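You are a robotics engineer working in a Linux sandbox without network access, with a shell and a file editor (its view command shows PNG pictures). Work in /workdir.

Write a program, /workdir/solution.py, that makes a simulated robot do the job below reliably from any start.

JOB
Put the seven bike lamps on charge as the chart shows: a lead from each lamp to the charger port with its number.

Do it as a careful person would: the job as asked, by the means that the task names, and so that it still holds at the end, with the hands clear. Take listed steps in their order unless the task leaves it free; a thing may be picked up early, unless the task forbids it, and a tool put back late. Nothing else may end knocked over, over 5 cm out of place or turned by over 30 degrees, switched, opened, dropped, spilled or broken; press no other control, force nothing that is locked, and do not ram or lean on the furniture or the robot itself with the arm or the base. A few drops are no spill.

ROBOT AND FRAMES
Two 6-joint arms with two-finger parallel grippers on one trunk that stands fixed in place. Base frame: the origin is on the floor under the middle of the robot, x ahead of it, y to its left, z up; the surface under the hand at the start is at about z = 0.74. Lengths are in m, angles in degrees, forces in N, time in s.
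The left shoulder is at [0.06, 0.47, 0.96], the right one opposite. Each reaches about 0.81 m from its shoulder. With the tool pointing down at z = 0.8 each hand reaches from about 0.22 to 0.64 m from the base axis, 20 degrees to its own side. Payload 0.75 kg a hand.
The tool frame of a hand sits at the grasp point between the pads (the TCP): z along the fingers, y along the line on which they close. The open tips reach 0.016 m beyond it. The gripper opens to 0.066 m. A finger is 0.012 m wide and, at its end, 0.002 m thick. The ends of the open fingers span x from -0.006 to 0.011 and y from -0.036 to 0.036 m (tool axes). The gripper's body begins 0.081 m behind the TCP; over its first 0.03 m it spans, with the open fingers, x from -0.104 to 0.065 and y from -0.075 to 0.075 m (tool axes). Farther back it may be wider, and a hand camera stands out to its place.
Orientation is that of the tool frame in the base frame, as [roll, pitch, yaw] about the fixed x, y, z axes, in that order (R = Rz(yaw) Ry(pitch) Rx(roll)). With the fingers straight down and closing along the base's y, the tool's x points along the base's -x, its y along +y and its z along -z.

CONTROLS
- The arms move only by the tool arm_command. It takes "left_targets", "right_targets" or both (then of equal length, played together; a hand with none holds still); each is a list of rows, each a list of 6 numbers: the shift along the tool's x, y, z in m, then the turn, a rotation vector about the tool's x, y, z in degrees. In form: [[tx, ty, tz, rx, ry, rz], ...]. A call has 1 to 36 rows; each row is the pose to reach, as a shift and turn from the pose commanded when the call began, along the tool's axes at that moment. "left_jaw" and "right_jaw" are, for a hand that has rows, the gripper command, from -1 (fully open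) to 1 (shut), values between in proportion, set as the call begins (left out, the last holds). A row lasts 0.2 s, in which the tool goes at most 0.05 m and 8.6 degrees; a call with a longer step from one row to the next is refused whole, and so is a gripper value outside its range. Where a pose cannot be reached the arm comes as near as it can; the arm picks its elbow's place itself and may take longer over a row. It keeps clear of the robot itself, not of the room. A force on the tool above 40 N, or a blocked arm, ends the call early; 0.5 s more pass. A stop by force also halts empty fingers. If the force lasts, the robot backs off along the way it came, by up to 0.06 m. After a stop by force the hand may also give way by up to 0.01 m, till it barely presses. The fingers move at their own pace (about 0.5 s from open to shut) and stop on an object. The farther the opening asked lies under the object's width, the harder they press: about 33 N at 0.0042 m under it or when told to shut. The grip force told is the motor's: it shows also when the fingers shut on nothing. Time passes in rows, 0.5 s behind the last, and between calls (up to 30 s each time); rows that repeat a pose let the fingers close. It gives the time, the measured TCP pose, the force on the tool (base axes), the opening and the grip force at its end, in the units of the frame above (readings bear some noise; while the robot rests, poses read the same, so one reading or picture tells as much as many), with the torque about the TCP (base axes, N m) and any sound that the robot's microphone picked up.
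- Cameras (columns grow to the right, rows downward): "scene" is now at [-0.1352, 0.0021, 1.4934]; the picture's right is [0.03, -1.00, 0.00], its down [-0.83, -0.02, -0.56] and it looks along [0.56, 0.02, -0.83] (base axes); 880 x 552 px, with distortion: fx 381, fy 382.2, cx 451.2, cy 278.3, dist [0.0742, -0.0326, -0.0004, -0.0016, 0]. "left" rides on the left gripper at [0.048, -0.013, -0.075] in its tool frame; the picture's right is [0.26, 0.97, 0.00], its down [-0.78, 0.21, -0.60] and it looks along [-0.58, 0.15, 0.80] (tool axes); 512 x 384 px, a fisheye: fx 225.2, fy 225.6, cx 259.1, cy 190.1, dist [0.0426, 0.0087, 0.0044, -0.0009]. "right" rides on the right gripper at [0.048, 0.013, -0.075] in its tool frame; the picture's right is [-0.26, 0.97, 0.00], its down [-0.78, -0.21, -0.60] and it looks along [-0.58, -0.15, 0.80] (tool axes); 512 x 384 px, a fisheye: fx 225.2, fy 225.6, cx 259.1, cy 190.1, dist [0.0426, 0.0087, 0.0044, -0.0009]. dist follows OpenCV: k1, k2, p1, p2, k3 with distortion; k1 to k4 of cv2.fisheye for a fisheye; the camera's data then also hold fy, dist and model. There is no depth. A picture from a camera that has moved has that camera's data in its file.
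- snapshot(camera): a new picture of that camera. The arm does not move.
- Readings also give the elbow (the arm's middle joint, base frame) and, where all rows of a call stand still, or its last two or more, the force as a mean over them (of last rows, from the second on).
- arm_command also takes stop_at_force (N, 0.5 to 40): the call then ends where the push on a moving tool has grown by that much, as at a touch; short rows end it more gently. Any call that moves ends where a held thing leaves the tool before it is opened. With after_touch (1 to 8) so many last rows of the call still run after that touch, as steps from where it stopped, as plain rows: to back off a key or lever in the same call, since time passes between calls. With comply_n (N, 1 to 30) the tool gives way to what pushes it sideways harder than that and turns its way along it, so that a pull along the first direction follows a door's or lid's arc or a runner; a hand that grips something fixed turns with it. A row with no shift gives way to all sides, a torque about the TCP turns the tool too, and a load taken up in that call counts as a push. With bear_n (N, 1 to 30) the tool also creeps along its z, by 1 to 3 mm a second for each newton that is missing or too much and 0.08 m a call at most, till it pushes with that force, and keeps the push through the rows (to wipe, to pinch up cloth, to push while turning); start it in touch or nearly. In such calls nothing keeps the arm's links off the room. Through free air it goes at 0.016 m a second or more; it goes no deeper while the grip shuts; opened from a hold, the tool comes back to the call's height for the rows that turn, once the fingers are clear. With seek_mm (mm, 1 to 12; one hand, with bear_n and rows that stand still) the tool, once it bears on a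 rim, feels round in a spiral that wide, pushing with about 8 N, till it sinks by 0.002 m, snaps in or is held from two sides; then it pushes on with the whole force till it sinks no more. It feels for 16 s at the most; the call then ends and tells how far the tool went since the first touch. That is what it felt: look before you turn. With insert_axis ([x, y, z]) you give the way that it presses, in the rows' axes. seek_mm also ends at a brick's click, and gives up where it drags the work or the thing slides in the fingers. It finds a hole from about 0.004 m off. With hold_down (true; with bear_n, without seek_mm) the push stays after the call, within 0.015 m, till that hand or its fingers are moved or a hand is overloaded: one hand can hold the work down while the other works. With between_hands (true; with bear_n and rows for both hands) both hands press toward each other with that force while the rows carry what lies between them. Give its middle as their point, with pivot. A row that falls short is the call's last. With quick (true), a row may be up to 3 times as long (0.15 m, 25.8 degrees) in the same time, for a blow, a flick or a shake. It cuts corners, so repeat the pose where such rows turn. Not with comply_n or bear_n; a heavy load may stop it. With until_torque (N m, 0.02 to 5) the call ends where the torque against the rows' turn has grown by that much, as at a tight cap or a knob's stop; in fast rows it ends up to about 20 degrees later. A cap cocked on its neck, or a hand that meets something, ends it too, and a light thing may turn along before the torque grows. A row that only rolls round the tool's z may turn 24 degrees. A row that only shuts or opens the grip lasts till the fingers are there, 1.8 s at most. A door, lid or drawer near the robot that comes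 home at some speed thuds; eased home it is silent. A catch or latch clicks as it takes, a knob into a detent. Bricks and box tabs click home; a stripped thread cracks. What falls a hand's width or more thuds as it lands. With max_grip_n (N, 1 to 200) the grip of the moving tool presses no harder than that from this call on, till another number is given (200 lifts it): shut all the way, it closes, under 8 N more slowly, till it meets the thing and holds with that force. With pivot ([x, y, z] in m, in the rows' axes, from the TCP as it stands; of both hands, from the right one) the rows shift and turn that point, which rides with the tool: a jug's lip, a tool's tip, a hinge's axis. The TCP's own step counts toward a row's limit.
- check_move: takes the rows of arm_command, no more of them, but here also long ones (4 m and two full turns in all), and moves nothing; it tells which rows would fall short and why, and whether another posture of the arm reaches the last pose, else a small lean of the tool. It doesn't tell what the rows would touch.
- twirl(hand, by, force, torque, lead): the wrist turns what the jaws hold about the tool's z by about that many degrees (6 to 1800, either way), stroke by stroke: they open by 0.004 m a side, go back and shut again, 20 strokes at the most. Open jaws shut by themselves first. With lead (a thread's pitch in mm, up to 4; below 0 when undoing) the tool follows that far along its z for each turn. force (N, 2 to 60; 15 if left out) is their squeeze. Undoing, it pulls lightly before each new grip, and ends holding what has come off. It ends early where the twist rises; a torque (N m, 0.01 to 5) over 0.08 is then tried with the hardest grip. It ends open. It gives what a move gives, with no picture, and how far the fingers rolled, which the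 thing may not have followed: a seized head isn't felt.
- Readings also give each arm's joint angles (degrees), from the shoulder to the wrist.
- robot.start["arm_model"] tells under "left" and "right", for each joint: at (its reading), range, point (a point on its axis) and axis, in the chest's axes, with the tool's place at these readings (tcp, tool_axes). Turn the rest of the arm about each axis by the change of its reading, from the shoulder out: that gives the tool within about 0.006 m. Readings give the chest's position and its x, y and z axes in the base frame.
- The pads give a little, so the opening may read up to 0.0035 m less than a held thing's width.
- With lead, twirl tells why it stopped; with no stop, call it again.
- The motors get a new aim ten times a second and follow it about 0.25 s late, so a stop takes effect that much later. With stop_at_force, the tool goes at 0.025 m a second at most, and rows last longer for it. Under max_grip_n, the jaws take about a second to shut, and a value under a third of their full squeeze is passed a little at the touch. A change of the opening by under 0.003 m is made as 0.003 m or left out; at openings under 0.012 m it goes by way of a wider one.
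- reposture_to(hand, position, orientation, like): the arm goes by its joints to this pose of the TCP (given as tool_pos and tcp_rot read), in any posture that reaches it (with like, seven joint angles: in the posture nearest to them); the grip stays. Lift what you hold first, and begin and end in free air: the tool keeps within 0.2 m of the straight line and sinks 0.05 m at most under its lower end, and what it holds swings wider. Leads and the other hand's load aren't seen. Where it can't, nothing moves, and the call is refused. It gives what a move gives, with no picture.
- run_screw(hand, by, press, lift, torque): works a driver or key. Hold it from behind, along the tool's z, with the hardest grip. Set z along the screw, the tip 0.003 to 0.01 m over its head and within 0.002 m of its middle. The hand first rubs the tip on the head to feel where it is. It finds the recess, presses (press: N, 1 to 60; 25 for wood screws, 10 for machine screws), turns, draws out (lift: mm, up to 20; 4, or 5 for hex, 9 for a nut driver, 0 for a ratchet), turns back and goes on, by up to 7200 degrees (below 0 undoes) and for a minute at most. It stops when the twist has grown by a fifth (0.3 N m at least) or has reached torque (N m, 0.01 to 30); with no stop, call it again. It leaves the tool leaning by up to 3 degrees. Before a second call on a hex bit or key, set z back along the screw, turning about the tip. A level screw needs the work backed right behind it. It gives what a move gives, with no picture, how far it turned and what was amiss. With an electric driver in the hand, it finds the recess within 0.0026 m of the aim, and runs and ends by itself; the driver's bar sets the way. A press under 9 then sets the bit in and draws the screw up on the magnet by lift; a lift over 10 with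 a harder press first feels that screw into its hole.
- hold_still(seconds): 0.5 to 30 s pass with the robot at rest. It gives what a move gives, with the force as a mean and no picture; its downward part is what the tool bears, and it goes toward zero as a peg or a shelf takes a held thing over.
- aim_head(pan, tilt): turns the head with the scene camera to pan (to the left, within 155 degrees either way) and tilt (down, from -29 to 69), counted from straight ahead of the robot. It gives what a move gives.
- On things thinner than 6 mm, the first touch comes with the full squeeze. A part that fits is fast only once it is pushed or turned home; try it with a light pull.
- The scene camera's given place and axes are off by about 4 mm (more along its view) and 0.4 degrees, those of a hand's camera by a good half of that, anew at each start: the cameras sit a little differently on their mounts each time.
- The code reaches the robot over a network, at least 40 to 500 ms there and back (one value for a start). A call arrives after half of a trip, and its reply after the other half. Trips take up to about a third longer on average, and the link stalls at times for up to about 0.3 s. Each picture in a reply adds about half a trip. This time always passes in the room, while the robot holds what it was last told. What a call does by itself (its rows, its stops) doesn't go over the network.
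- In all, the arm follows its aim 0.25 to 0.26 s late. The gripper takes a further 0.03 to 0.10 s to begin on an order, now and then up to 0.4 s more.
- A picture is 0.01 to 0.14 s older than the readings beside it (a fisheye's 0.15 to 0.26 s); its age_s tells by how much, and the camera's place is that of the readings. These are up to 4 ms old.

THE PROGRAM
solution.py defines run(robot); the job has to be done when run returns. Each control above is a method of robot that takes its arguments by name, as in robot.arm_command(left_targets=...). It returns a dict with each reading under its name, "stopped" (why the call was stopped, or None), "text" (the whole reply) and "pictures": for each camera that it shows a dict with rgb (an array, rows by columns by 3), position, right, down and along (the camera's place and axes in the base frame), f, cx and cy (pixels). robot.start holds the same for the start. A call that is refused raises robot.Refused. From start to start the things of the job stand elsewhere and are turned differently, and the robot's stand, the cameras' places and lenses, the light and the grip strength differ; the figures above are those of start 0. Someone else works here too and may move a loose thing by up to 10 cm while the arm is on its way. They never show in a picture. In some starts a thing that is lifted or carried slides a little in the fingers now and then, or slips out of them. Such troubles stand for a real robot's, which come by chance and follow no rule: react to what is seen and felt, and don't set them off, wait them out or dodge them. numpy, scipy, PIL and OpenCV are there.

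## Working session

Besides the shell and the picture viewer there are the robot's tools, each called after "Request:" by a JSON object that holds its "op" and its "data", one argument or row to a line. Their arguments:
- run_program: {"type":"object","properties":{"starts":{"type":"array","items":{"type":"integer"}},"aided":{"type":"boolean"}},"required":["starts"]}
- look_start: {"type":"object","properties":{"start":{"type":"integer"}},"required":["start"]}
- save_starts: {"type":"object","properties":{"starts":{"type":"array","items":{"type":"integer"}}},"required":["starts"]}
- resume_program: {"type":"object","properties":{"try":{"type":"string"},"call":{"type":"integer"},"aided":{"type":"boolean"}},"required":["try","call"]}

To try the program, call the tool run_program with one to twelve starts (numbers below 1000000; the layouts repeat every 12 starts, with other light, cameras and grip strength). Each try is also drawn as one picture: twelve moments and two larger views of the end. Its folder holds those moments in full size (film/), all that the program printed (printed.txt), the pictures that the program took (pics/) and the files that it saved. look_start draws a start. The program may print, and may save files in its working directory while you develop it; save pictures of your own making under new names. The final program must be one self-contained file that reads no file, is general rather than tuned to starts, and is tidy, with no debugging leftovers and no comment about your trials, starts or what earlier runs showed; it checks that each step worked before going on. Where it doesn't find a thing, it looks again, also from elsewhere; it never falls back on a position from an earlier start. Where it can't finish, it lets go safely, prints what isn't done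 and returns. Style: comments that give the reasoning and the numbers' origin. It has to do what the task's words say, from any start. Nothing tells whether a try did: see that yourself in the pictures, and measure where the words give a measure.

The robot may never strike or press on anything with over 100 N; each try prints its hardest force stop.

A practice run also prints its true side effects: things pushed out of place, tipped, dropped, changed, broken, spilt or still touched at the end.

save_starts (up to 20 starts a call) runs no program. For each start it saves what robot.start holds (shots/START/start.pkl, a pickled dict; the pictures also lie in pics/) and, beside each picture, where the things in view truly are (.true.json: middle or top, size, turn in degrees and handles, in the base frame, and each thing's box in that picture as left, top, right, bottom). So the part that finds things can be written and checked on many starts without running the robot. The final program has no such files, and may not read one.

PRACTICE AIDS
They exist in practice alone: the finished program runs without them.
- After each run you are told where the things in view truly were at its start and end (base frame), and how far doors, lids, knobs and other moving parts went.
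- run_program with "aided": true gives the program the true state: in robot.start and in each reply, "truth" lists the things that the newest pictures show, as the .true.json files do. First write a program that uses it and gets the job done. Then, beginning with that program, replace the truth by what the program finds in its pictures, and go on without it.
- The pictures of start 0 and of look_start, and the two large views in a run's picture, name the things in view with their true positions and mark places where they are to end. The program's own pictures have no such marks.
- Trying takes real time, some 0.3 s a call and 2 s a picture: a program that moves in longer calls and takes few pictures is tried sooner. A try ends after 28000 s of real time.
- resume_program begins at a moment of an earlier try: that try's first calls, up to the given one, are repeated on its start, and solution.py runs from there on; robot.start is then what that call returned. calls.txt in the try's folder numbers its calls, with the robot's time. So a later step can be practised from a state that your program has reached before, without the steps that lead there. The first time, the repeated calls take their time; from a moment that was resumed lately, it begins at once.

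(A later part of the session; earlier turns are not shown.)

```bash
cd /workdir && cat src/8_job.py | head -520
```

```text
# ---------------------------------------------------------------- the job
class GiveUp(Exception):
    pass

CABLE = 0.37
PATIENCE = 2800
Grip = collections.namedtuple('Grip', 'toe opening lean backward')

def grip_pose(p, heading, grip):
    """The tool's pose with the fingers' heels level with the underside of a plug whose middle is over `p`."""
    R = attitude(wrap(heading + 180 * grip.backward), grip.lean)
    toe = p + heading_vector(heading) * grip.toe
    return np.r_[(toe - R @ TOE)[:2], p[2] - (R @ HEEL)[2]], R

def tip_of(plug, held):
    return held[0] + held[1] @ plug.kind.tip

def on_table(place):
    return np.array([place[0], place[1], TABLE])

class Job:
    def __init__(self, robot):
        self.robot = robot
        self.hands = left, right = Hand(robot, 'left'), Hand(robot, 'right')
        self.leads, self.ports = [], None
        X, Y = np.meshgrid(np.arange(0.2, 0.6, 2 * MM), np.arange(-0.5, 0.62, 2 * MM), indexing='ij')
        self.floor, self.busy = np.stack([X, Y, np.full_like(X, TABLE + 2 * MM)], -1), np.full(X.shape, 0.08, np.float32)

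    # ---- looking
    def plugs(self):
        return [plug for lead in self.leads for plug in lead]

    def seated(self):
        return [plug for plug in self.plugs() if plug.seated]

    def seat(self, socket):
        """The pose of a plug's middle when it is home."""
        return self.station.world(MARKS[socket] - [BODY / 2 + 0.5 * MM, 0, 0]), self.station.R

    def use(self, hand):
        for other in self.hands:
            if other is not hand:
                other.park()
        return hand

    def look(self, hand, skip=(), least=1):
        return hand.look(self.station, [plug.socket for plug in self.seated()] + list(skip), least)

    def find_station(self):
        for hand in self.hands:
            hand.park()
        for tilt in (None, 48, 62):
            if tilt:
                self.robot.aim_head(pan=0, tilt=tilt)
            self.station, score = find_station(Camera(self.robot.snapshot(camera='scene')['pictures']['scene']))
            log('station', self.station.origin * 1000, self.station.heading, score)  #DEV
            if score > 2.5:
                self.numbers = Numbers(self.station)
                return
        raise GiveUp('the charger and the lamps were not found')

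    def calibrate(self, hand):
        """Learn this arm's errors from close views of the charger's and the lamps' marks."""
        self.use(hand)
        hand.model.see_fingers(Camera(self.robot.start['pictures'][hand.side]), self.robot.start[hand.side + '_finger_gap'])
        views = [(-0.05, 0.11, 0.115, -10, 40), (-0.055, 0.02, 0.085, -10, 42), (-0.03, 0.25, 0.13, 0, 12), (-0.07, 0.07, 0.12, -15, 38)]
        marks = 0
        for number, (x, y, z, heading, lean) in enumerate(views + views):
            hand.move((self.station.world([x, hand.sign * y, z]), attitude(self.station.heading + hand.sign * heading, lean)), gap=OPEN)
            self.numbers.see(self.look(hand, least=2 if marks else 9))
            marks += len(hand.marks)
            log('calibrate', hand.side, len(hand.marks))  #DEV
            if number >= 2 and marks >= 28:
                return
        raise GiveUp(f'the {hand.side} hand could not make out the charger')

    def from_above(self, x, y, height):
        """A picture with the table's point (x, y) in the band that the fingers leave open."""
        def views(hand):
            for lean, aside in itertools.product((0, 6, 12, 18), np.arange(0, 0.3, 0.03)):
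                R = attitude(-15 * hand.sign, lean)
                eye = np.array([x - (height + 0.075) * np.tan(np.radians(6.5 + lean)), y + hand.sign * aside, TABLE + height + 0.075])
                pose = eye - R @ hand.model.mount_p, R
                yield hand.strain(*pose) + lean / 10 + aside / 0.04 + 2.5 * hand.parked, hand, pose
        _, hand, pose = min((view for hand in self.hands for view in views(hand)), key=lambda view: view[0])
        self.use(hand).move(pose, gap=OPEN)
        return self.look(hand)

    def look_down(self, x, y, height=0.19):
        """A picture from above, and the loose plugs in it."""
        camera = self.from_above(x, y, height)
        self.numbers.see(camera)
        near = np.linalg.norm((self.floor - camera.p)[..., :2], axis=-1) < height + 0.075
        self.busy = np.where(near & (camera.sample(self.floor, camera.clear) > 0.99), camera.sample(self.floor, clutter(camera)), self.busy)
        free = copy.copy(camera)
        for plug in self.seated():
            free.clear = free.clear * (1 - cover(camera, plug.kind.solids[:1], *self.seat(plug.socket), 1))
        found = find_plugs(free, self.station)
        log('view', '%.3f %.3f' % (x, y), ' '.join('%s(%.0f,%.0f,%.0f)%.2f' % (k.name[0] + k.name[-1], p[0] * 1e3, p[1] * 1e3, p[2], c) for k, p, c in found if c > 0.6))  #DEV
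        return free, found

    def sweep(self):
        """Viewpoints that between them show all of the table in front of the station."""
        x, y = self.station.origin[:2]
        return [(x - back, y + side * aside, height) for back, height, asides in ((0.15, 0.19, (0.07, 0.21, 0.35)), (0.07, 0.13, (0.05, 0.15, 0.25, 0.35)), (0.24, 0.19, (0.1, 0.3)))
                for side in (1, -1) for aside in asides]

    def survey(self):
        found = []
        for hand, asides in zip(self.hands[::-1], ((-0.29, -0.19, -0.06), (0.33, 0.21, 0.07))):
            self.calibrate(hand)
            for aside in asides:
                found += self.look_down(*self.station.world([-0.085, aside, 0])[:2])[1]
        for view in self.sweep():
            if pair_up(distinct(found))[1]:
                break
            found += self.look_down(*view)[1]
        self.leads = pair_up(distinct(found))[0]
        for height in (0.15, 0.19):
            for lamp in self.numbers.read()[1]:
                self.look_down(*self.station.world(LAMPS[lamp] - [0.06, 0, 0])[:2], height)
        self.ports, doubtful = self.numbers.read()
        log('ports', self.ports + 1, 'leads', [(a.kind.name, a.place[:2] * 1000, b.place[:2] * 1000) for a, b in self.leads])  #DEV
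        if doubtful:
            raise GiveUp("the lamps' numbers could not be read")

    def locate(self, plug):
        """Find a plug afresh, with all those of its kind that it could be taken for."""
        loose = [other for other in self.plugs() if not other.seated]
        wanted = [other for other in loose if other.kind is plug.kind and np.linalg.norm(other.place[:2] - plug.place[:2]) < 0.17]
        x, y = plug.place[:2]
        x = min(x, self.station.origin[0] - 0.06)
        views = [(x, y, 0.19), (x - 0.07, y, 0.19), (x, y + 0.09, 0.14), (x, y - 0.09, 0.14)]
        views += sorted(self.sweep(), key=lambda view: np.hypot(view[0] - x, view[1] - y))
        found, cameras = [], []
        for number, view in enumerate(views):
            camera, more = self.look_down(*view)
            if plug.dragged and plug.kind.on_edge:
                more += [sighting(camera, plug.kind, one.place, True) for one in distinct(more) if one.kind.white == plug.kind.white]
            found, cameras = found + more, cameras + [camera]
            matched = identify(loose, found, cameras)
            credits = {other: matched[other].credit if other in matched else 0 for other in wanted}
            if min(credits.values()) > (0.68 if number < 1 else 0.6) or (number >= 3 and credits[plug] > 0.55):
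                break
        for other, (_, place, credit) in matched.items():
            if other is plug or (credit > (0.55 if other in wanted else 0.68) and (in_view(cameras, other) or apart(place, other.place) < 0.12)):
                if apart(place, other.place) > 0.006: log('   moved', other.kind.name, other.place * [1e3, 1e3, 1], place * [1e3, 1e3, 1], '%.2f' % credit)  #DEV
                other.place, other.dragged = place, other.dragged and credit < 0.68
        return plug in matched

    # ---- taking hold
    def blocked(self, p, R, opening):
        """Whether the gripper, coming down to this pose, would meet the station or a plug that is in it."""
        corners = [np.vstack([a, (a[:, None] + a[None]).reshape(-1, 3) / 2]) for a in finger_solids(opening)]
        x, y, z = self.station.local(p + np.vstack(corners + [CASING]) @ R.T).T
        hit = (x > -3 * MM) & (z < 0.072)
        for plug in self.seated():
            hit |= (x > -0.042) & (np.abs(y - MARKS[plug.socket, 1]) < 0.011) & (z < MARKS[plug.socket, 2] + 0.008)
        return hit.any()

    def holding(self, socket, lean):
        """About the tool's pose when it holds a plug home in this socket."""
        p, _ = self.seat(socket)
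        return grip_pose(p - 5 * MM * UP, self.station.heading, Grip(7 * MM, 0, lean, False))

    def hand_for(self, socket):
        return min(self.hands, key=lambda hand: min(hand.strain(*self.holding(socket, lean)) for lean in (14, 20, 26)))

    def lean_for(self, hand, kind, place, socket):
        """The cost and the lean of the best grip that serves both to take a plug from `place` and to put it in."""
        def cost(lean):
            opening = kind.width + 9 * MM
            p, R = grip_pose(on_table(place), place[2], Grip(5 * MM, opening, lean, False))
            total = ((lean - 16) / 9) ** 2 + 0.6 * hand.strain(p, R) + hand.strain(*self.holding(socket, lean))
            return total if np.isinf(total) or not self.blocked(p, R, opening) else np.inf
        return min((cost(lean), lean) for lean in range(12, 29, 2))

    def hover(self, hand, plug, grip):
        """Look at a plug from just over it. Gives the picture, or None if the plug is no longer there."""
        p, R = grip_pose(on_table(plug.place), plug.place[2], grip)
        back = R[:, 0] * [1, 1, 0]
        self.use(hand).move((p + 0.085 * UP + 0.025 * back, R), (p + 0.03 * UP + 0.004 * back, R), gap=plug.kind.width + 14 * MM)
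        camera = self.look(hand)
        place, match = max((fit_lying(camera, plug.kind, plug.place, (s * MM, s * MM, 2 * s), 9) for s in (1.5, 3.5)), key=lambda fit: fit[1])
        x = np.r_[place, 0, 0]
        if match < 0.65:
            tilted, better = fit_resting(camera, plug.kind, plug.place)
            x, match = (tilted, better) if better > max(match + 0.08, 0.62) else (x, match)
        log('hover', hand.side, plug.kind.name, grip, 'match %.2f' % match, (x[:3] - plug.place) * [1e3, 1e3, 1], 'at', x[:3] * [1e3, 1e3, 1], x[3:], hand.marks)  #DEV
        if match > 0.5:
            plug.place, plug.pitch = x[:3], x[3]
            return camera
        self.refute(plug)
        self.rise(hand)

    def refute(self, plug):
        """The plug is not where it seemed to be: it may be anywhere now, and what looks like it there counts for less."""
        plug.refuted.append(plug.place)
        plug.dragged = True

    def clearest(self, camera, plug, grips):
        """Of `grips` (best first) the one whose fingers come down clear of cables, and how much is still in their way."""
        p, R = lying(plug.kind, plug.place)
        others = clutter(camera) * (1 - cover(camera, plug.kind.solids + [plug.kind.nose, drum((-29, 5), (-42, 9))], p, R, 3))
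        def in_the_way(grip):
            along = grip.toe + np.arange(-1, 15) * MM * (1 if grip.backward else -1)
            across = np.arange(2 * MM, grip.opening / 2 + 3.5 * MM, MM)
            spots = np.array(list(itertools.product(along, np.r_[across, -across], (2 * MM, 6 * MM)))) - [0, 0, plug.kind.height / 2]
            if self.blocked(*grip_pose(on_table(plug.place), plug.place[2], grip), grip.opening):
                return np.inf
            return camera.sample((p + spots @ R.T)[None], others).sum() / 2
        amounts = np.array([in_the_way(grip) for grip in grips])
        best = np.argmin(np.maximum(amounts, 3) + 0.4 * np.arange(len(grips)))
        log('   clear', amounts, grips[best])  #DEV
        return grips[best], amounts[best]

    def take(self, hand, plug, grip):
        """Grip a plug. Gives its pose in tool axes, or None, with the hand raised again, if the fingers missed it."""
        kind = plug.kind
        p, R = grip_pose(on_table(plug.place), plug.place[2], grip)
        for aside in (0, 8 * MM, 16 * MM):
            opening, down = min(grip.opening + 2 * aside, OPEN), p + aside * np.sign(R[0, 1]) * R[:, 1]
            hand.move((down + 0.014 * UP, R), gap=opening, step=0.01)
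            hand.move((down - 3 * MM * UP, R), step=0.005, free=False)
            if not (hand.fell_short and p[0] < 0.3):
                break
        hand.grip(0.0)
        hand.snapped = plug.snapped = False
        (at, axes), gap = hand.pose(), hand.gap()
        log('take', 'off', R.T @ (at - p) * 1000, 'dz %.1f' % ((at - p)[2] * 1000), 'gap %.1f' % (gap * 1000))  #DEV
        mistaken = MATE[kind].fits(gap) and grip.toe > -BODY / 2
        if mistaken or not 1.5 * MM < gap < kind.width + 3.5 * MM:
            for _ in range(3 if mistaken else 1):
                self.refute(plug)
            self.let_go(hand, opening)
            return None
        height = (at + axes @ HEEL)[2] - TABLE
        middle = resting(kind, [*plug.place, plug.pitch, 0])[0]
        held = axes.T @ (middle - at + UP * (height if height < 2 * MM else 0)) * [1, 0, 1]
        lean = np.degrees(np.arctan2(axes[2, 0], axes[2, 2])) % 360 - 180
        plug.partner.dragged = plug.dragged = True
        plug.refuted = []
        return held, attitude(0, lean).T @ turn('z', 180 * grip.backward) @ turn('y', plug.pitch)

    def route(self, hand, plug, goal, tow_to=None):
        """The way for a plug just gripped: back from under any cable on its nose, up, and across to behind the pose `goal`."""
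        (p, R), (to, R_to) = hand.pose(), goal
        back, far = -heading_vector(plug.place[2]), np.linalg.norm((to - p)[:2])
        poses = [(p + 0.012 * UP + 0.02 * back, R)]
        if tow_to is None and far > 0.16:
            for high in TABLE + np.array([0.25, 0.2, 0.15]):
                over = [(np.r_[(p + 0.025 * back)[:2], high], R), (np.array([to[0] - 0.08, to[1], high]), R_to), (np.array([to[0] - 0.09, to[1], TABLE + 0.13]), R_to)]
                if all(np.isfinite(hand.strain(*pose)) for pose in over):
                    return poses + over
        if tow_to is not None and not plug.partner.seated and abs(to[1] - plug.partner.place[1]) > CABLE:
            face = self.station.origin[0]
            lane = [(np.array([face - 0.225, p[1], TABLE + 0.07]), R), (np.array([min(face - 0.16, to[0] - 0.02), tow_to, TABLE + 0.07]), R_to)]
            return poses + lane + [(np.array([to[0] - 0.02, to[1], TABLE + 0.08]), R_to)]
        high = TABLE + np.clip(0.06 + 0.4 * far, 0.09, 0.15)
        return poses + [(np.r_[(p + 0.025 * back)[:2], high], R), (np.array([to[0] - 0.025, to[1], high]), R_to)]

    def carry(self, hand, plug, poses):
        """Gives whether the plug came along all the way. A loose other end trails after it."""
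        arrived = hand.move(*poses, step=0.03)
        plug.place = np.r_[hand.pose()[0][:2], plug.place[2]]
< truncated lines 266-283 >
....copy()
        for other in self.plugs():
            if other is not plug and not other.seated:
                busy[np.linalg.norm(self.floor[..., :2] - other.place[:2], axis=-1) < 0.02] = 1
        busy[np.linalg.norm(self.floor[..., :2] - plug.place[:2], axis=-1) < 0.025] *= 0.4
        crowd = cv2.blur(busy, (17, 23)) + cv2.blur(busy, (31, 41))
        anchor, side = plug.partner.place, np.sign(MARKS[plug.socket, 1] - MARKS[plug.partner.socket, 1])
        keep_side = not plug.partner.seated and side * (plug.place[1] - anchor[1]) > 0
        twins = [other.place for other in self.plugs() if other is not plug and other.kind is plug.kind and not other.seated]
        spots = []
        for i, j in itertools.product(range(50, 131, 6), range(35, 530, 6)):
            x, y = self.floor[i, j, :2]
            step, length = np.hypot(x - plug.place[0], y - plug.place[1]), np.hypot(x - anchor[0], y - anchor[1])
            cost = 25 * crowd[i, j] + 100 * max(x - self.station.origin[0] + 0.08, 0) + 100 * keep_side * max(0.04 - side * (y - anchor[1]), 0) \
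                + 60 * plug.partner.seated * max(length - 0.28, 0) + 40 * stretch * max((0.26 if plug.partner.seated else 0.33) - length, 0) \
                + sum(60 * max(0.07 - np.hypot(x - twin[0], y - twin[1]), 0) for twin in twins) \
                + (8 * step + 100 * max(0.03 - step, 0) if wish is None else np.hypot(25 * (x - wish[0]), 90 * (y - wish[1])))
            taut, away = np.clip((length - 0.24) / 0.1, 0, 1), np.degrees(np.arctan2(y - anchor[1], x - anchor[0]))
            spots += [(cost + abs(swing) / 12 + taut * max(abs(wrap(away - swing)) - 55, 0) / 7, np.array([x, y, swing])) for swing in (0, 35, -35, 70, -70)]
        best, taker = (np.inf, plug.place), self.hand_for(plug.socket)
        for cost, place in sorted(spots, key=lambda spot: spot[0]):
            if cost >= best[0]:
                break
            cost += 0.5 * hand.strain(*grip_pose(on_table(place), place[2], grip))
            for swing in (0, 30, -30) if wish is None else ():
                if cost < best[0]:
                    cost += 0.6 * min(self.lean_for(taker, plug.kind, place + [0.01, 0, swing], plug.socket)[0], 25)
            if cost < best[0]:
                best = cost, place
        log('spot', '%.1f' % best[0], best[1] * [1e3, 1e3, 1], wish)  #DEV
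        return best[1]

    def topple(self, hand, plug):
        """Tip over a flat plug that stands on its edge between the fingers, by drawing one of them across its top."""
        kind, (p, R) = plug.kind, hand.pose()
        plug.topples += 1
        aside, floor = R[:, 1] * (-1) ** plug.topples, np.r_[p[:2], TABLE - (R @ HEEL)[2]]
        hand.grip(kind.height + 10 * MM)
        hand.move((floor + 0.8 * kind.width * UP, R), step=0.004)
        hand.move((floor + (kind.width + 9 * MM) * aside + (kind.height + MM) * UP, R), step=0.004, free=False)
        log('   tip', plug.topples, (hand.pose()[0] - floor) * 1000)  #DEV
        self.rise(hand)

    def lay_down(self, hand, plug, grip, wish=None):
        """Set the held plug down at a free spot, or, if it snags on the way there, under the hand."""
        kind = plug.kind
        on_edge = kind.on_edge and grip.toe > -BODY / 2 and kind.on_edge.fits(hand.gap())
        if hand.gap() > 1.5 * MM:
            place = self.free_spot(hand, plug, grip, wish, stretch=bool(on_edge and wish is None))
            p, R = grip_pose(on_table(place), place[2], grip)
            if self.carry(hand, plug, self.route(hand, plug, (p, R), p[1] if wish is None else None) + [(p + 0.02 * UP, R)]):
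                plug.place = place
            else:
                at, R = hand.pose()
                p = np.array([min(at[0], self.station.origin[0] - 0.07), at[1], p[2]])
            if hand.gap() > 1.5 * MM:
                hand.move((p + MM * UP, R), step=0.006, free=False)
        if on_edge and hand.gap() > 1.5 * MM:
            self.topple(hand, plug)
        else:
            self.let_go(hand, min(max(hand.gap(), kind.height) + 8 * MM, OPEN))
        plug.dragged = True
        self.robot.snapshot(camera='scene')  #DEV

    def shift(self, plug, wish=None):
        """Move a plug that is out of its hand's reach, hemmed in or under a cable to a better place. Gives whether it was gripped."""
        log('-- shift', plug.kind.name, wish)  #DEV
        kind, options = plug.kind, []
        for hand, lean, backward in itertools.product(self.hands, (10, 18, 26, 34), (False, True)):
            for toe in (5 * MM, -14 * MM, -35 * MM):
                grip = Grip(toe - 10 * MM * backward, kind.width + 9 * MM, lean, backward)
                p, R = grip_pose(on_table(plug.place), plug.place[2], grip)
                if not self.blocked(p, R, grip.opening):
                    there = 0 if wish is None else min(hand.strain(*grip_pose(on_table(wish), self.station.heading, grip)), 10)
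                    options.append((hand.strain(p, R) + there + ((lean - 22) / 12) ** 2 + 6 * backward + (5 * MM - toe) / (8 * MM), hand, grip))
        cost, hand, grip = min(options, key=lambda option: option[0], default=(np.inf, None, None))
        if np.isinf(cost):
            raise GiveUp(f'a {kind.name} plug lies out of reach')
        camera = self.hover(hand, plug, grip)
        if camera is None:
            return False
        toes = [5, 11, -1, 16, -14, -24, -35]
        toes = toes[plug.misses % 7:] + toes[:plug.misses % 7]
        grips = [grip._replace(toe=(toe - 10 * grip.backward) * MM, opening=kind.width + more * MM) for toe in toes for more in (14, 9, 5)]
        grip = self.clearest(camera, plug, grips)[0]
        if self.take(hand, plug, grip) is None:
            plug.misses += 1
            return False
        self.lay_down(hand, plug, grip, wish)
        return True

    # ---- plugging in
    def sight(self, hand, plug, held):
        """Where the plug sits in the fingers now, or None if it has left them. Black on black shows nothing new."""
        if hand.gap() < plug.kind.width - 4 * MM:
            return None
        camera = self.look(hand, skip=[plug.socket] if self.miss(hand.pose(), plug, held)[0] < 0.016 else []).placed(*hand.model.mount())
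        fit = fit_held(camera, plug.kind, held, [1.2, 0.3, 0.5, 2.5, 0.7])
        for spread, least in (([3, 0.3, 1.5, 7, 1], 0.6), ([6, 0.3, 3, 15, 1], 0.69)):
            if fit[1] < 0.68:
                wider = fit_held(camera, plug.kind, held, spread)
                fit = wider if wider[1] > (0.5 if fit[1] < 0.35 else max(fit[1] + 0.06, least)) else fit
        held = fit[0] if fit[1] > 0.5 else held
        log('  see', self.miss(hand.pose(), plug, held) * 1000, hand.marks, 't', hand.reply['time'])  #DEV
        return held

    def miss(self, pose, plug, held):
        """From the plug's tip to the socket's mouth, in the station's axes, with the tool at `pose`."""
        return MARKS[plug.socket] - self.station.local(pose[0] + pose[1] @ tip_of(plug, held))

    def facing(self, plug, held, offset, pitch=0, yaw=0):
        """The tool's pose with the plug square to the station, its tip at `offset` (station's axes) from the socket."""
        R = self.station.R @ turn('y', pitch) @ turn('z', yaw) @ held[1].T
        return self.station.world(MARKS[plug.socket] + offset) - R @ tip_of(plug, held), R

    def offer(self, hand, plug, held, aim):
        """Bring the tip from the standoff to `aim`. Gives the plug's pose in the fingers, or None if it has left them."""
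        def creep(back, gain):
            miss = self.miss(hand.pose(), plug, held) + aim
            hand.creep(self.station.R @ np.r_[miss[0] - back, gain * miss[1:]])
        hand.move(self.facing(plug, held, aim + [-0.034, 0, 0.004]), self.facing(plug, held, aim + [-0.022, 0, 0]), step=0.01)
        held = self.sight(hand, plug, held)
        if held is None or np.isinf(hand.strain(*self.facing(plug, held, aim))):
            return None
        hand.move(self.facing(plug, held, aim + [-0.011, 0, 0]), step=0.003)
        creep(4 * MM, 0.8)
        creep(0, 0.6)
        held = self.sight(hand, plug, held)
        if held is not None and np.abs(self.miss(hand.pose(), plug, held) + aim).max() > 1.5 * MM:
            creep(0, 0.8)
            log('   again', self.miss(hand.pose(), plug, held) * 1000)  #DEV
        return held

    def push_home(self, hand, plug, held):
        """Drive the plug in along the socket's axis, wobbling it about its tip so that it cannot jam, harder while it goes on in line."""
        miss = self.miss(hand.pose(), plug, held)
        aside, level = np.clip(-miss[1:], -0.7 * MM, 0.7 * MM)
        up = level
        for force, wobble in ((11, 2), (14, 2), (17, 3), (20, 3), (23, 4), (26, 3)):
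            depth = min(-miss[0], plug.kind.tongue + 2 * MM)
            steps = [(self.facing(plug, held, [depth, aside, up]), force * share) for share in (0.4, 0.7)]
            for share in np.arange(1, 8) / 7:
                pitch, yaw = wobble * np.sin(2 * np.pi * share), 0.75 * wobble * np.cos(2 * np.pi * share)
                steps.append((self.facing(plug, held, [depth + 2.5 * MM * share, aside, up], pitch, yaw), force))
            hand.press(tip_of(plug, held), self.station.inward, steps + [(self.facing(plug, held, [depth + 2.5 * MM, aside, up]), force)])
            miss = self.miss(hand.pose(), plug, held)
            log('  DRIVE', force, 'snap' if hand.snapped else 'no', miss * 1000, hand.reply[hand.side + '_wrist_force'], 'up %.1f' % (up * 1000))  #DEV
            if hand.snapped or (force > 11 and miss[0] > -3 * MM) or np.abs(miss[1:]).max() > 4 * MM:
                break
            up = np.clip(up + 0.8 * (miss[2] + level), -3 * MM, 4 * MM)
        if not hand.reply['stopped']:
            hand.press(tip_of(plug, held), self.station.inward, [(hand.pose(), 0)] * 3)

    def sticks(self, hand, plug, held):
        """Whether a plug that has not snapped home is in far enough to stay when let go."""
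        depth, aside, up = -self.miss(hand.pose(), plug, held)
        return depth > (4 if plug.socket < 7 else 5.5) * MM and abs(aside) < 1.5 * MM and abs(up) < 6 * MM

    def withdraw(self, hand, plug, held):
        """Draw the tip clear of the socket, pulling harder only while it sticks."""
        for force in (1, 6, 12, 18, 24, 32):
            if self.miss(hand.pose(), plug, held)[0] > 3 * MM:
                break
            p, R = hand.pose()
            hand.press(tip_of(plug, held), -self.station.inward, [((p - k * 8 * MM * self.station.inward, R), k * force) for k in (0.25, 0.5, 0.75, 1, 1)])
            log('  pull', force, self.miss(hand.pose(), plug, held) * 1000)  #DEV

    def insert(self, hand, plug, held):
        """Carry the held plug to its socket and put it in. Gives whether it sits deep enough to be let go."""
        inward, standoff = self.station.inward, self.facing(plug, held, [-0.045, 0, 0.014])
        here, there = self.span((plug, plug.partner))
        if not self.carry(hand, plug, self.route(hand, plug, standoff, there + 0.31 * np.sign(here - there)) + [standoff]):
            return False
        ways = [(False, 1.2 if plug.kind is ROUND else 1.7, 0.5), (True, 2.3, 0.3), (False, 0.7, 1.2), (True, 1.5, -0.6)]
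        if VAR['seek'] and plug.kind is ROUND: ways = [ways[k] for k in (1, 0, 3, 2)]  #DEV
        for seek, aside, up in ways:
            held = self.offer(hand, plug, held, np.array([-2, hand.sign * aside, up]) * MM)
            if held is None:
                return False
            t0 = hand.reply['time']  #DEV
            miss = self.miss(hand.bear(inward, 14, seek_mm=3) if seek else hand.bear(inward, 6, rows=9), plug, held)
            log('  SEEK' if seek else '  PROBE', 'snap' if hand.snapped else 'no', miss * 1000, '%.1fs' % (hand.reply['time'] - t0))  #DEV
            if not hand.snapped and abs(miss[1]) < 1.5 * MM and (miss[0] < -2.3 * MM or plug.kind is not ROUND and abs(miss[2]) < 1.9 * MM):
                held = self.sight(hand, plug, held) if seek else held
                if held is None:
                    return False
                self.push_home(hand, plug, held)
            if hand.snapped:
                return True
            held = self.sight(hand, plug, held)
            if held is None:
                return False
            if self.sticks(hand, plug, held):
                return True
            self.withdraw(hand, plug, held)
        return False

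    def sitting(self, camera, plug):
        """How far the plug's farther corner stands out of its socket, or None if the picture does not show its outline there."""
        def pose(x):
            R = self.station.R @ turn('y', x[3]) @ turn('z', x[4])
            return self.station.world(MARKS[plug.socket] + [0, x[1] * MM, x[2] * MM]) - R[:, 0] * (BODY / 2 + x[0] * MM), R
        fits = [fit_plug(camera, plug.kind, pose, [out, 0, 0, -1, yaw], [1.8, 1, 0.3, 1.5, 2.5], 10) for out, yaw in ((1, 0), (4.5, 0), (3.5, 9), (3.5, -9))]
        x, match = max(fits, key=lambda fit: fit[1] - 0.004 * abs(fit[0][4]))
        log('  sitting', plug.kind.name, plug.socket, 'match %.2f' % match, x)  #DEV
        return x[0] * MM + 0.015 * np.radians(max(abs(x[4]) - 2, 0)) if match > 0.5 else None

    def empty(self, camera, socket):
        """Whether the picture shows the socket's bare mouth."""
        marks = dark_marks(camera, self.station, 0.006)
        near = np.linalg.norm(marks[:, :2] - camera.project(self.station.world(MARKS[socket])), axis=1) < 4
        return bool((near & (marks[:, 2] > 0.7 * MARK_SIZE[socket, 0])).any())

    def release(self, hand, plug):
        """Let go of a plug that is in its socket and lift the fingers straight off it."""
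        hand.grip(plug.kind.width + 7 * MM)
        p, R = hand.pose()
        hand.move((p + 0.02 * UP - 0.002 * self.station.inward, R), (p + 0.04 * UP, R), step=0.012)
        plug.place = np.r_[self.seat(plug.socket)[0][:2], self.station.heading]
        plug.snapped |= hand.snapped

    def finish(self, hand, plug, grip):
        """From just over a plug left in its socket: see that it is home, else grip it afresh, free of any cant, and push."""
        lower = 0
        for pushes in range(4):
            camera = self.look(hand, skip=[plug.socket])
            out = self.sitting(camera, plug)
            if out is None and self.empty(camera, plug.socket):
                break
            if out is None:
                plug.seated = plug.snapped and (hand.snapped or pushes > 0)
            else:
                plug.seated = out < (2.5 if hand.snapped else 1.8 if plug.snapped else 1 if pushes else -np.inf) * MM
            if plug.seated:
                break
            middle = self.seat(plug.socket)[0] - (4 * MM if out is None else min(out, plug.kind.tongue)) * self.station.inward
            p, R = grip_pose(middle - UP * (plug.kind.height / 2 + lower), self.station.heading, grip)
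            hand.snapped = False
```

```bash
cd /workdir && sed -n 262,286p src/8_job.py; echo ......; sed -n 520,730p src/8_job.py
```

```text
    def carry(self, hand, plug, poses):
        """Gives whether the plug came along all the way. A loose other end trails after it."""
        arrived = hand.move(*poses, step=0.03)
        plug.place = np.r_[hand.pose()[0][:2], plug.place[2]]
        for p, _ in poses if arrived and not plug.partner.seated else ():
            trail = plug.partner.place[:2] - (p[:2] - [0.04, 0])
            if np.linalg.norm(trail) > CABLE + 0.02:
                plug.partner.place = np.r_[plug.partner.place[:2] - trail * (1 - (CABLE + 0.02) / np.linalg.norm(trail)), np.degrees(np.arctan2(trail[1], trail[0]))]
        return arrived and hand.gap() > 1.5 * MM

    def rise(self, hand):
        p, R = hand.pose()
        hand.move((np.r_[p[:2], max(p[2], TABLE + 0.10)], R))

    def let_go(self, hand, opening):
        hand.grip(opening)
        p, R = hand.pose()
        hand.move((p - 0.03 * R[:, 2], R), (np.r_[(p - 0.03 * R[:, 2])[:2], max(p[2] + 0.03, TABLE + 0.10)], R))

    def free_spot(self, hand, plug, grip, wish, stretch):
        """A clear place that `hand` can lay the plug at: near `wish`, or without one where it can best be taken for its socket."""
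        busy = self.busy.copy()
        for other in self.plugs():
            if other is not plug and not other.seated:
                busy[np.linalg.norm(self.floor[..., :2] - other.place[:2], axis=-1) < 0.02] = 1
......
            hand.snapped = False
            hand.move((p + 0.014 * UP, R), step=0.01)
            hand.move((p, R), step=0.004, free=False)
            hand.grip(0.0)
            p, R = hand.pose()
            held = R.T @ (middle - lower * UP - p) * [1, 0, 1], R.T @ self.station.R
            log('  regrip gap %.1f' % (hand.gap() * 1000), held[0] * 1000)  #DEV
            if hand.gap() < plug.kind.height - 2 * MM:
                lower += 6 * MM
            elif not hand.snapped:
                if pushes < 3 and not lower:
                    self.push_home(hand, plug, held)
                if lower or pushes == 3 or not (hand.snapped or self.sticks(hand, plug, held)):
                    self.withdraw(hand, plug, held)
                    self.back_out(hand, plug, grip)
                    return
            self.release(hand, plug)
            if lower > (0 if out is None else 12 * MM):
                break
        self.rise(hand)

    def revisit(self, plug):
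        hand = self.use(self.hand_for(plug.socket))
        lean = min((14, 20, 26), key=lambda lean: hand.strain(*self.holding(plug.socket, lean)))
        p, R = self.holding(plug.socket, lean)
        hand.move((p + 0.09 * UP, R), (p + 0.04 * UP, R), gap=plug.kind.width + 7 * MM)
        hand.snapped = False
        self.finish(hand, plug, Grip(7 * MM, plug.kind.width + 7 * MM, lean, False))

    def back_out(self, hand, plug, grip):
        plug.snapped = False
        plug.place = np.r_[hand.pose()[0][:2], self.station.heading]
        self.lay_down(hand, plug, grip)

    def find(self, plug):
        if not self.locate(plug):
            raise GiveUp(f'a {plug.kind.name} plug was not found again')

    def late(self):
        return max(hand.reply['time'] for hand in self.hands) > PATIENCE

    def span(self, lead):
        return [self.seat(plug.socket)[0][1] for plug in lead]

    def move_to(self, plug, wish):
        for _ in range(3):
            self.find(plug)
            if np.linalg.norm(plug.place[:2] - wish) < 0.012 or self.shift(plug, wish):
                return

    def make_room(self, lead):
        """Move aside the loose leads that this one would come to lie on, each without crossing its two ends the wrong way."""
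        face = self.station.origin[0]
        for other in sorted(self.leads, key=lambda other: -other[0].kind.white - other[0].place[1]):
            waits = other[0].kind.white and not lead[0].kind.white
            span = [y for black in self.leads if not black[0].kind.white for y in self.span(black)] if waits else self.span(lead)
            if other is lead or any(plug.seated for plug in other) or max(covered(plug.place, span, face) for plug in other) < 0.008:
                continue
            y = np.mean([plug.place[1] for plug in other])
            stray = waits and y > min(span) + 0.08
            side = 1 if stray or y > np.mean(span) else -1
            inner, outer = sorted(other, key=lambda plug: side * MARKS[plug.socket, 1])
            stays = not stray and covered(inner.place, span, face) < 0
            edge = inner.place[1] if stays else side * (max(side * end for end in span) + (0.095 if stray else 0.035))
            log('ROOM', other[0].kind.name, 'stray' if stray else '', side, edge, [plug.place * [1e3, 1e3, 1] for plug in other])  #DEV
            for plug, wish in ((outer, edge + side * 0.045), (inner, edge)):
                if side * (wish - plug.place[1]) > 0.012:
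                    self.move_to(plug, np.array([face - 0.115 if stray else min(plug.place[0], face - 0.09), wish]))

    def connect(self, plug):
        kind, hand = plug.kind, self.hand_for(plug.socket)
        plug.refuted, patience = [], plug.topples + 3
        for attempt in range(8):
            log('== connect', kind.name, 'socket', plug.socket, 'attempt', attempt, 't', max(h.reply['time'] for h in self.hands), 'real', dev.real())  #DEV
            if dev.real() > LIMIT: raise dev.Stop()  #DEV
            if self.late():
                raise GiveUp('it has taken too long')
            if plug.topples > patience:
                break
            if any(hand.popped for hand in self.hands):
                self.check()
            self.find(plug)
            cost, lean = self.lean_for(hand, kind, plug.place, plug.socket)
            log('lean', cost, lean)  #DEV
            if cost > 12:
                self.shift(plug)
                continue
            toe = 8 * MM - 0.025 * np.tan(np.radians(max(19 - lean, 0)))
            grips = [Grip(toe - back * MM, kind.width + more * MM, lean, False) for back in (0, 3, 6) for more in (14, 9, 5)]
            camera = self.hover(hand, plug, grips[0])
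            if camera is None:
                continue
            grip, in_the_way = self.clearest(camera, plug, grips)
            if in_the_way > 15 and (attempt % 3 < 2 or np.isinf(in_the_way)):
                self.shift(plug)
                continue
            held = self.take(hand, plug, grip)
            if held is None:
                plug.misses += 1
                if plug.misses % 2 == 0:
                    self.shift(plug)
            elif not kind.fits(hand.gap()):
                self.lay_down(hand, plug, grip)
            elif self.insert(hand, plug, held):
                self.release(hand, plug)
                self.finish(hand, plug, grip)
            else:
                may_stick = hand.gap() < kind.width - 4 * MM and self.miss(hand.pose(), plug, held)[0] < 0.04
                self.back_out(hand, plug, grip)
                if may_stick:
                    self.revisit(plug)
            if plug.seated:
                self.robot.snapshot(camera='scene')  #DEV
                return
        raise GiveUp(f'a {kind.name} plug would not go in')

    def check(self):
        """Look over all the plugs that were put in, and go back to any that does not plainly sit home."""
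        log('CHECK')  #DEV
        for hand in self.hands:
            hand.popped = False
        due = sorted(self.seated(), key=lambda plug: plug.place[1])
        doubtful = []
        while due:
            x, y = due[0].place[:2]
            camera = self.from_above(x - 0.02, y + 0.033, 0.13)
            while due and due[0].place[1] < y + 0.07:
                plug = due.pop(0)
                out = self.sitting(camera, plug)
                if out is None or out > 2.2 * MM:
                    doubtful.append(plug)
        for plug in doubtful:
            log('DOUBTFUL', plug.kind.name, plug.socket)  #DEV
            plug.seated, plug.dragged = False, True
            self.revisit(plug)

    def next_lead(self, tried):
        """Share the lamps out among the leads not yet begun, and give the lead to take now: black ones first."""
        begun = [lead for lead in self.leads if any(plug.seated for plug in lead)]
        queue = list(begun)
        for white, lamps in ((False, range(4)), (True, range(4, 7))):
            spans = {lamp: (self.seat(self.ports[lamp])[0][1], self.seat(7 + lamp)[0][1]) for lamp in lamps if all(end.socket != 7 + lamp for _, end in begun)}
            for lead, lamp in plan([lead for lead in self.leads if lead not in begun and lead[0].kind.white == white], spans, self.station.origin[0]):
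                lead[0].socket, lead[1].socket = self.ports[lamp], 7 + lamp
                queue.append(lead)
        log('plan', [(lead[0].kind.name[0], round(float(lead[0].place[1]), 2), int(lead[0].socket) + 1) for lead in queue[len(begun):]])  #DEV
        return next((lead for lead in queue if lead not in tried and not all(plug.seated for plug in lead)), None)

    def in_order(self, lead):
        """The loose ends of a lead in the order to put them in."""
        def cost(plug):
            aside = self.seat(plug.socket)[0][1] - plug.partner.place[1]
            crosses = aside * (MARKS[plug.socket, 1] - MARKS[plug.partner.socket, 1]) < 0
            return max(0.09 - abs(aside), 0) / 0.03 + max(abs(aside) - 0.26, 0) / 0.05 + 20 * (crosses and plug.kind.white) + 0.3 * (plug is lead[1])
        return sorted((plug for plug in lead if not plug.seated), key=cost)

    def attempt(self, step, *things):
        """A step that fails is put off: after the other plugs have been moved it often goes well."""
        try:
            step(*things)
        except GiveUp as reason:
            print('Put off:', reason)
            log('PUT OFF', reason)  #DEV

    def work(self):
        self.find_station()
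        self.survey()
        for _ in range(4):
            tried = []
            for lead in iter(lambda: self.next_lead(tried), None):
                tried.append(lead)
                if not self.late():
                    self.attempt(self.make_room, lead)
                for plug in self.in_order(lead):
                    self.attempt(self.connect, plug)
            self.check()
            if len(self.seated()) == 14 or self.late():
                return

    def leave(self):
        """Put down whatever a hand still holds, and draw both hands clear."""
        for hand in self.hands:
            if hand.shut:
                p, R = hand.pose()
                clear = np.array([min(p[0], self.station.origin[0] - 0.07), p[1], p[2]])
                if not hand.snapped:
                    hand.move((clear, R), (np.r_[clear[:2], TABLE + 0.018], R), step=0.01, free=False)
                self.let_go(hand, min(hand.gap() + 8 * MM, OPEN))
            hand.park()

    def report(self):
        done = {lead[0].socket + 1 for lead in self.leads if all(plug.seated for plug in lead)}
        left = [str(number) for number in range(1, 8) if number not in done]
        print(f'Not done: lamp {", ".join(left)} not on charge.' if left else 'All seven lamps are on charge.')

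def run(robot):
    robot = dev.begin(robot)  #DEV
    job = Job(robot)
    try:
        job.work()
    except dev.Stop: print('time cap')  #DEV
    except Exception as reason:
        print('Stopped:', reason)
        import traceback; log(traceback.format_exc()); print(traceback.format_exc()[-600:])  #DEV
    job.leave()
    job.report()
    print('sim', int(max(h.reply['time'] for h in job.hands)), VAR, 'real', dev.real())  #DEV
    log('END', len(job.seated()), 'sim', int(max(h.reply['time'] for h in job.hands)), 'real', dev.real())  #DEV
    robot.snapshot(camera='scene')  #DEV
```

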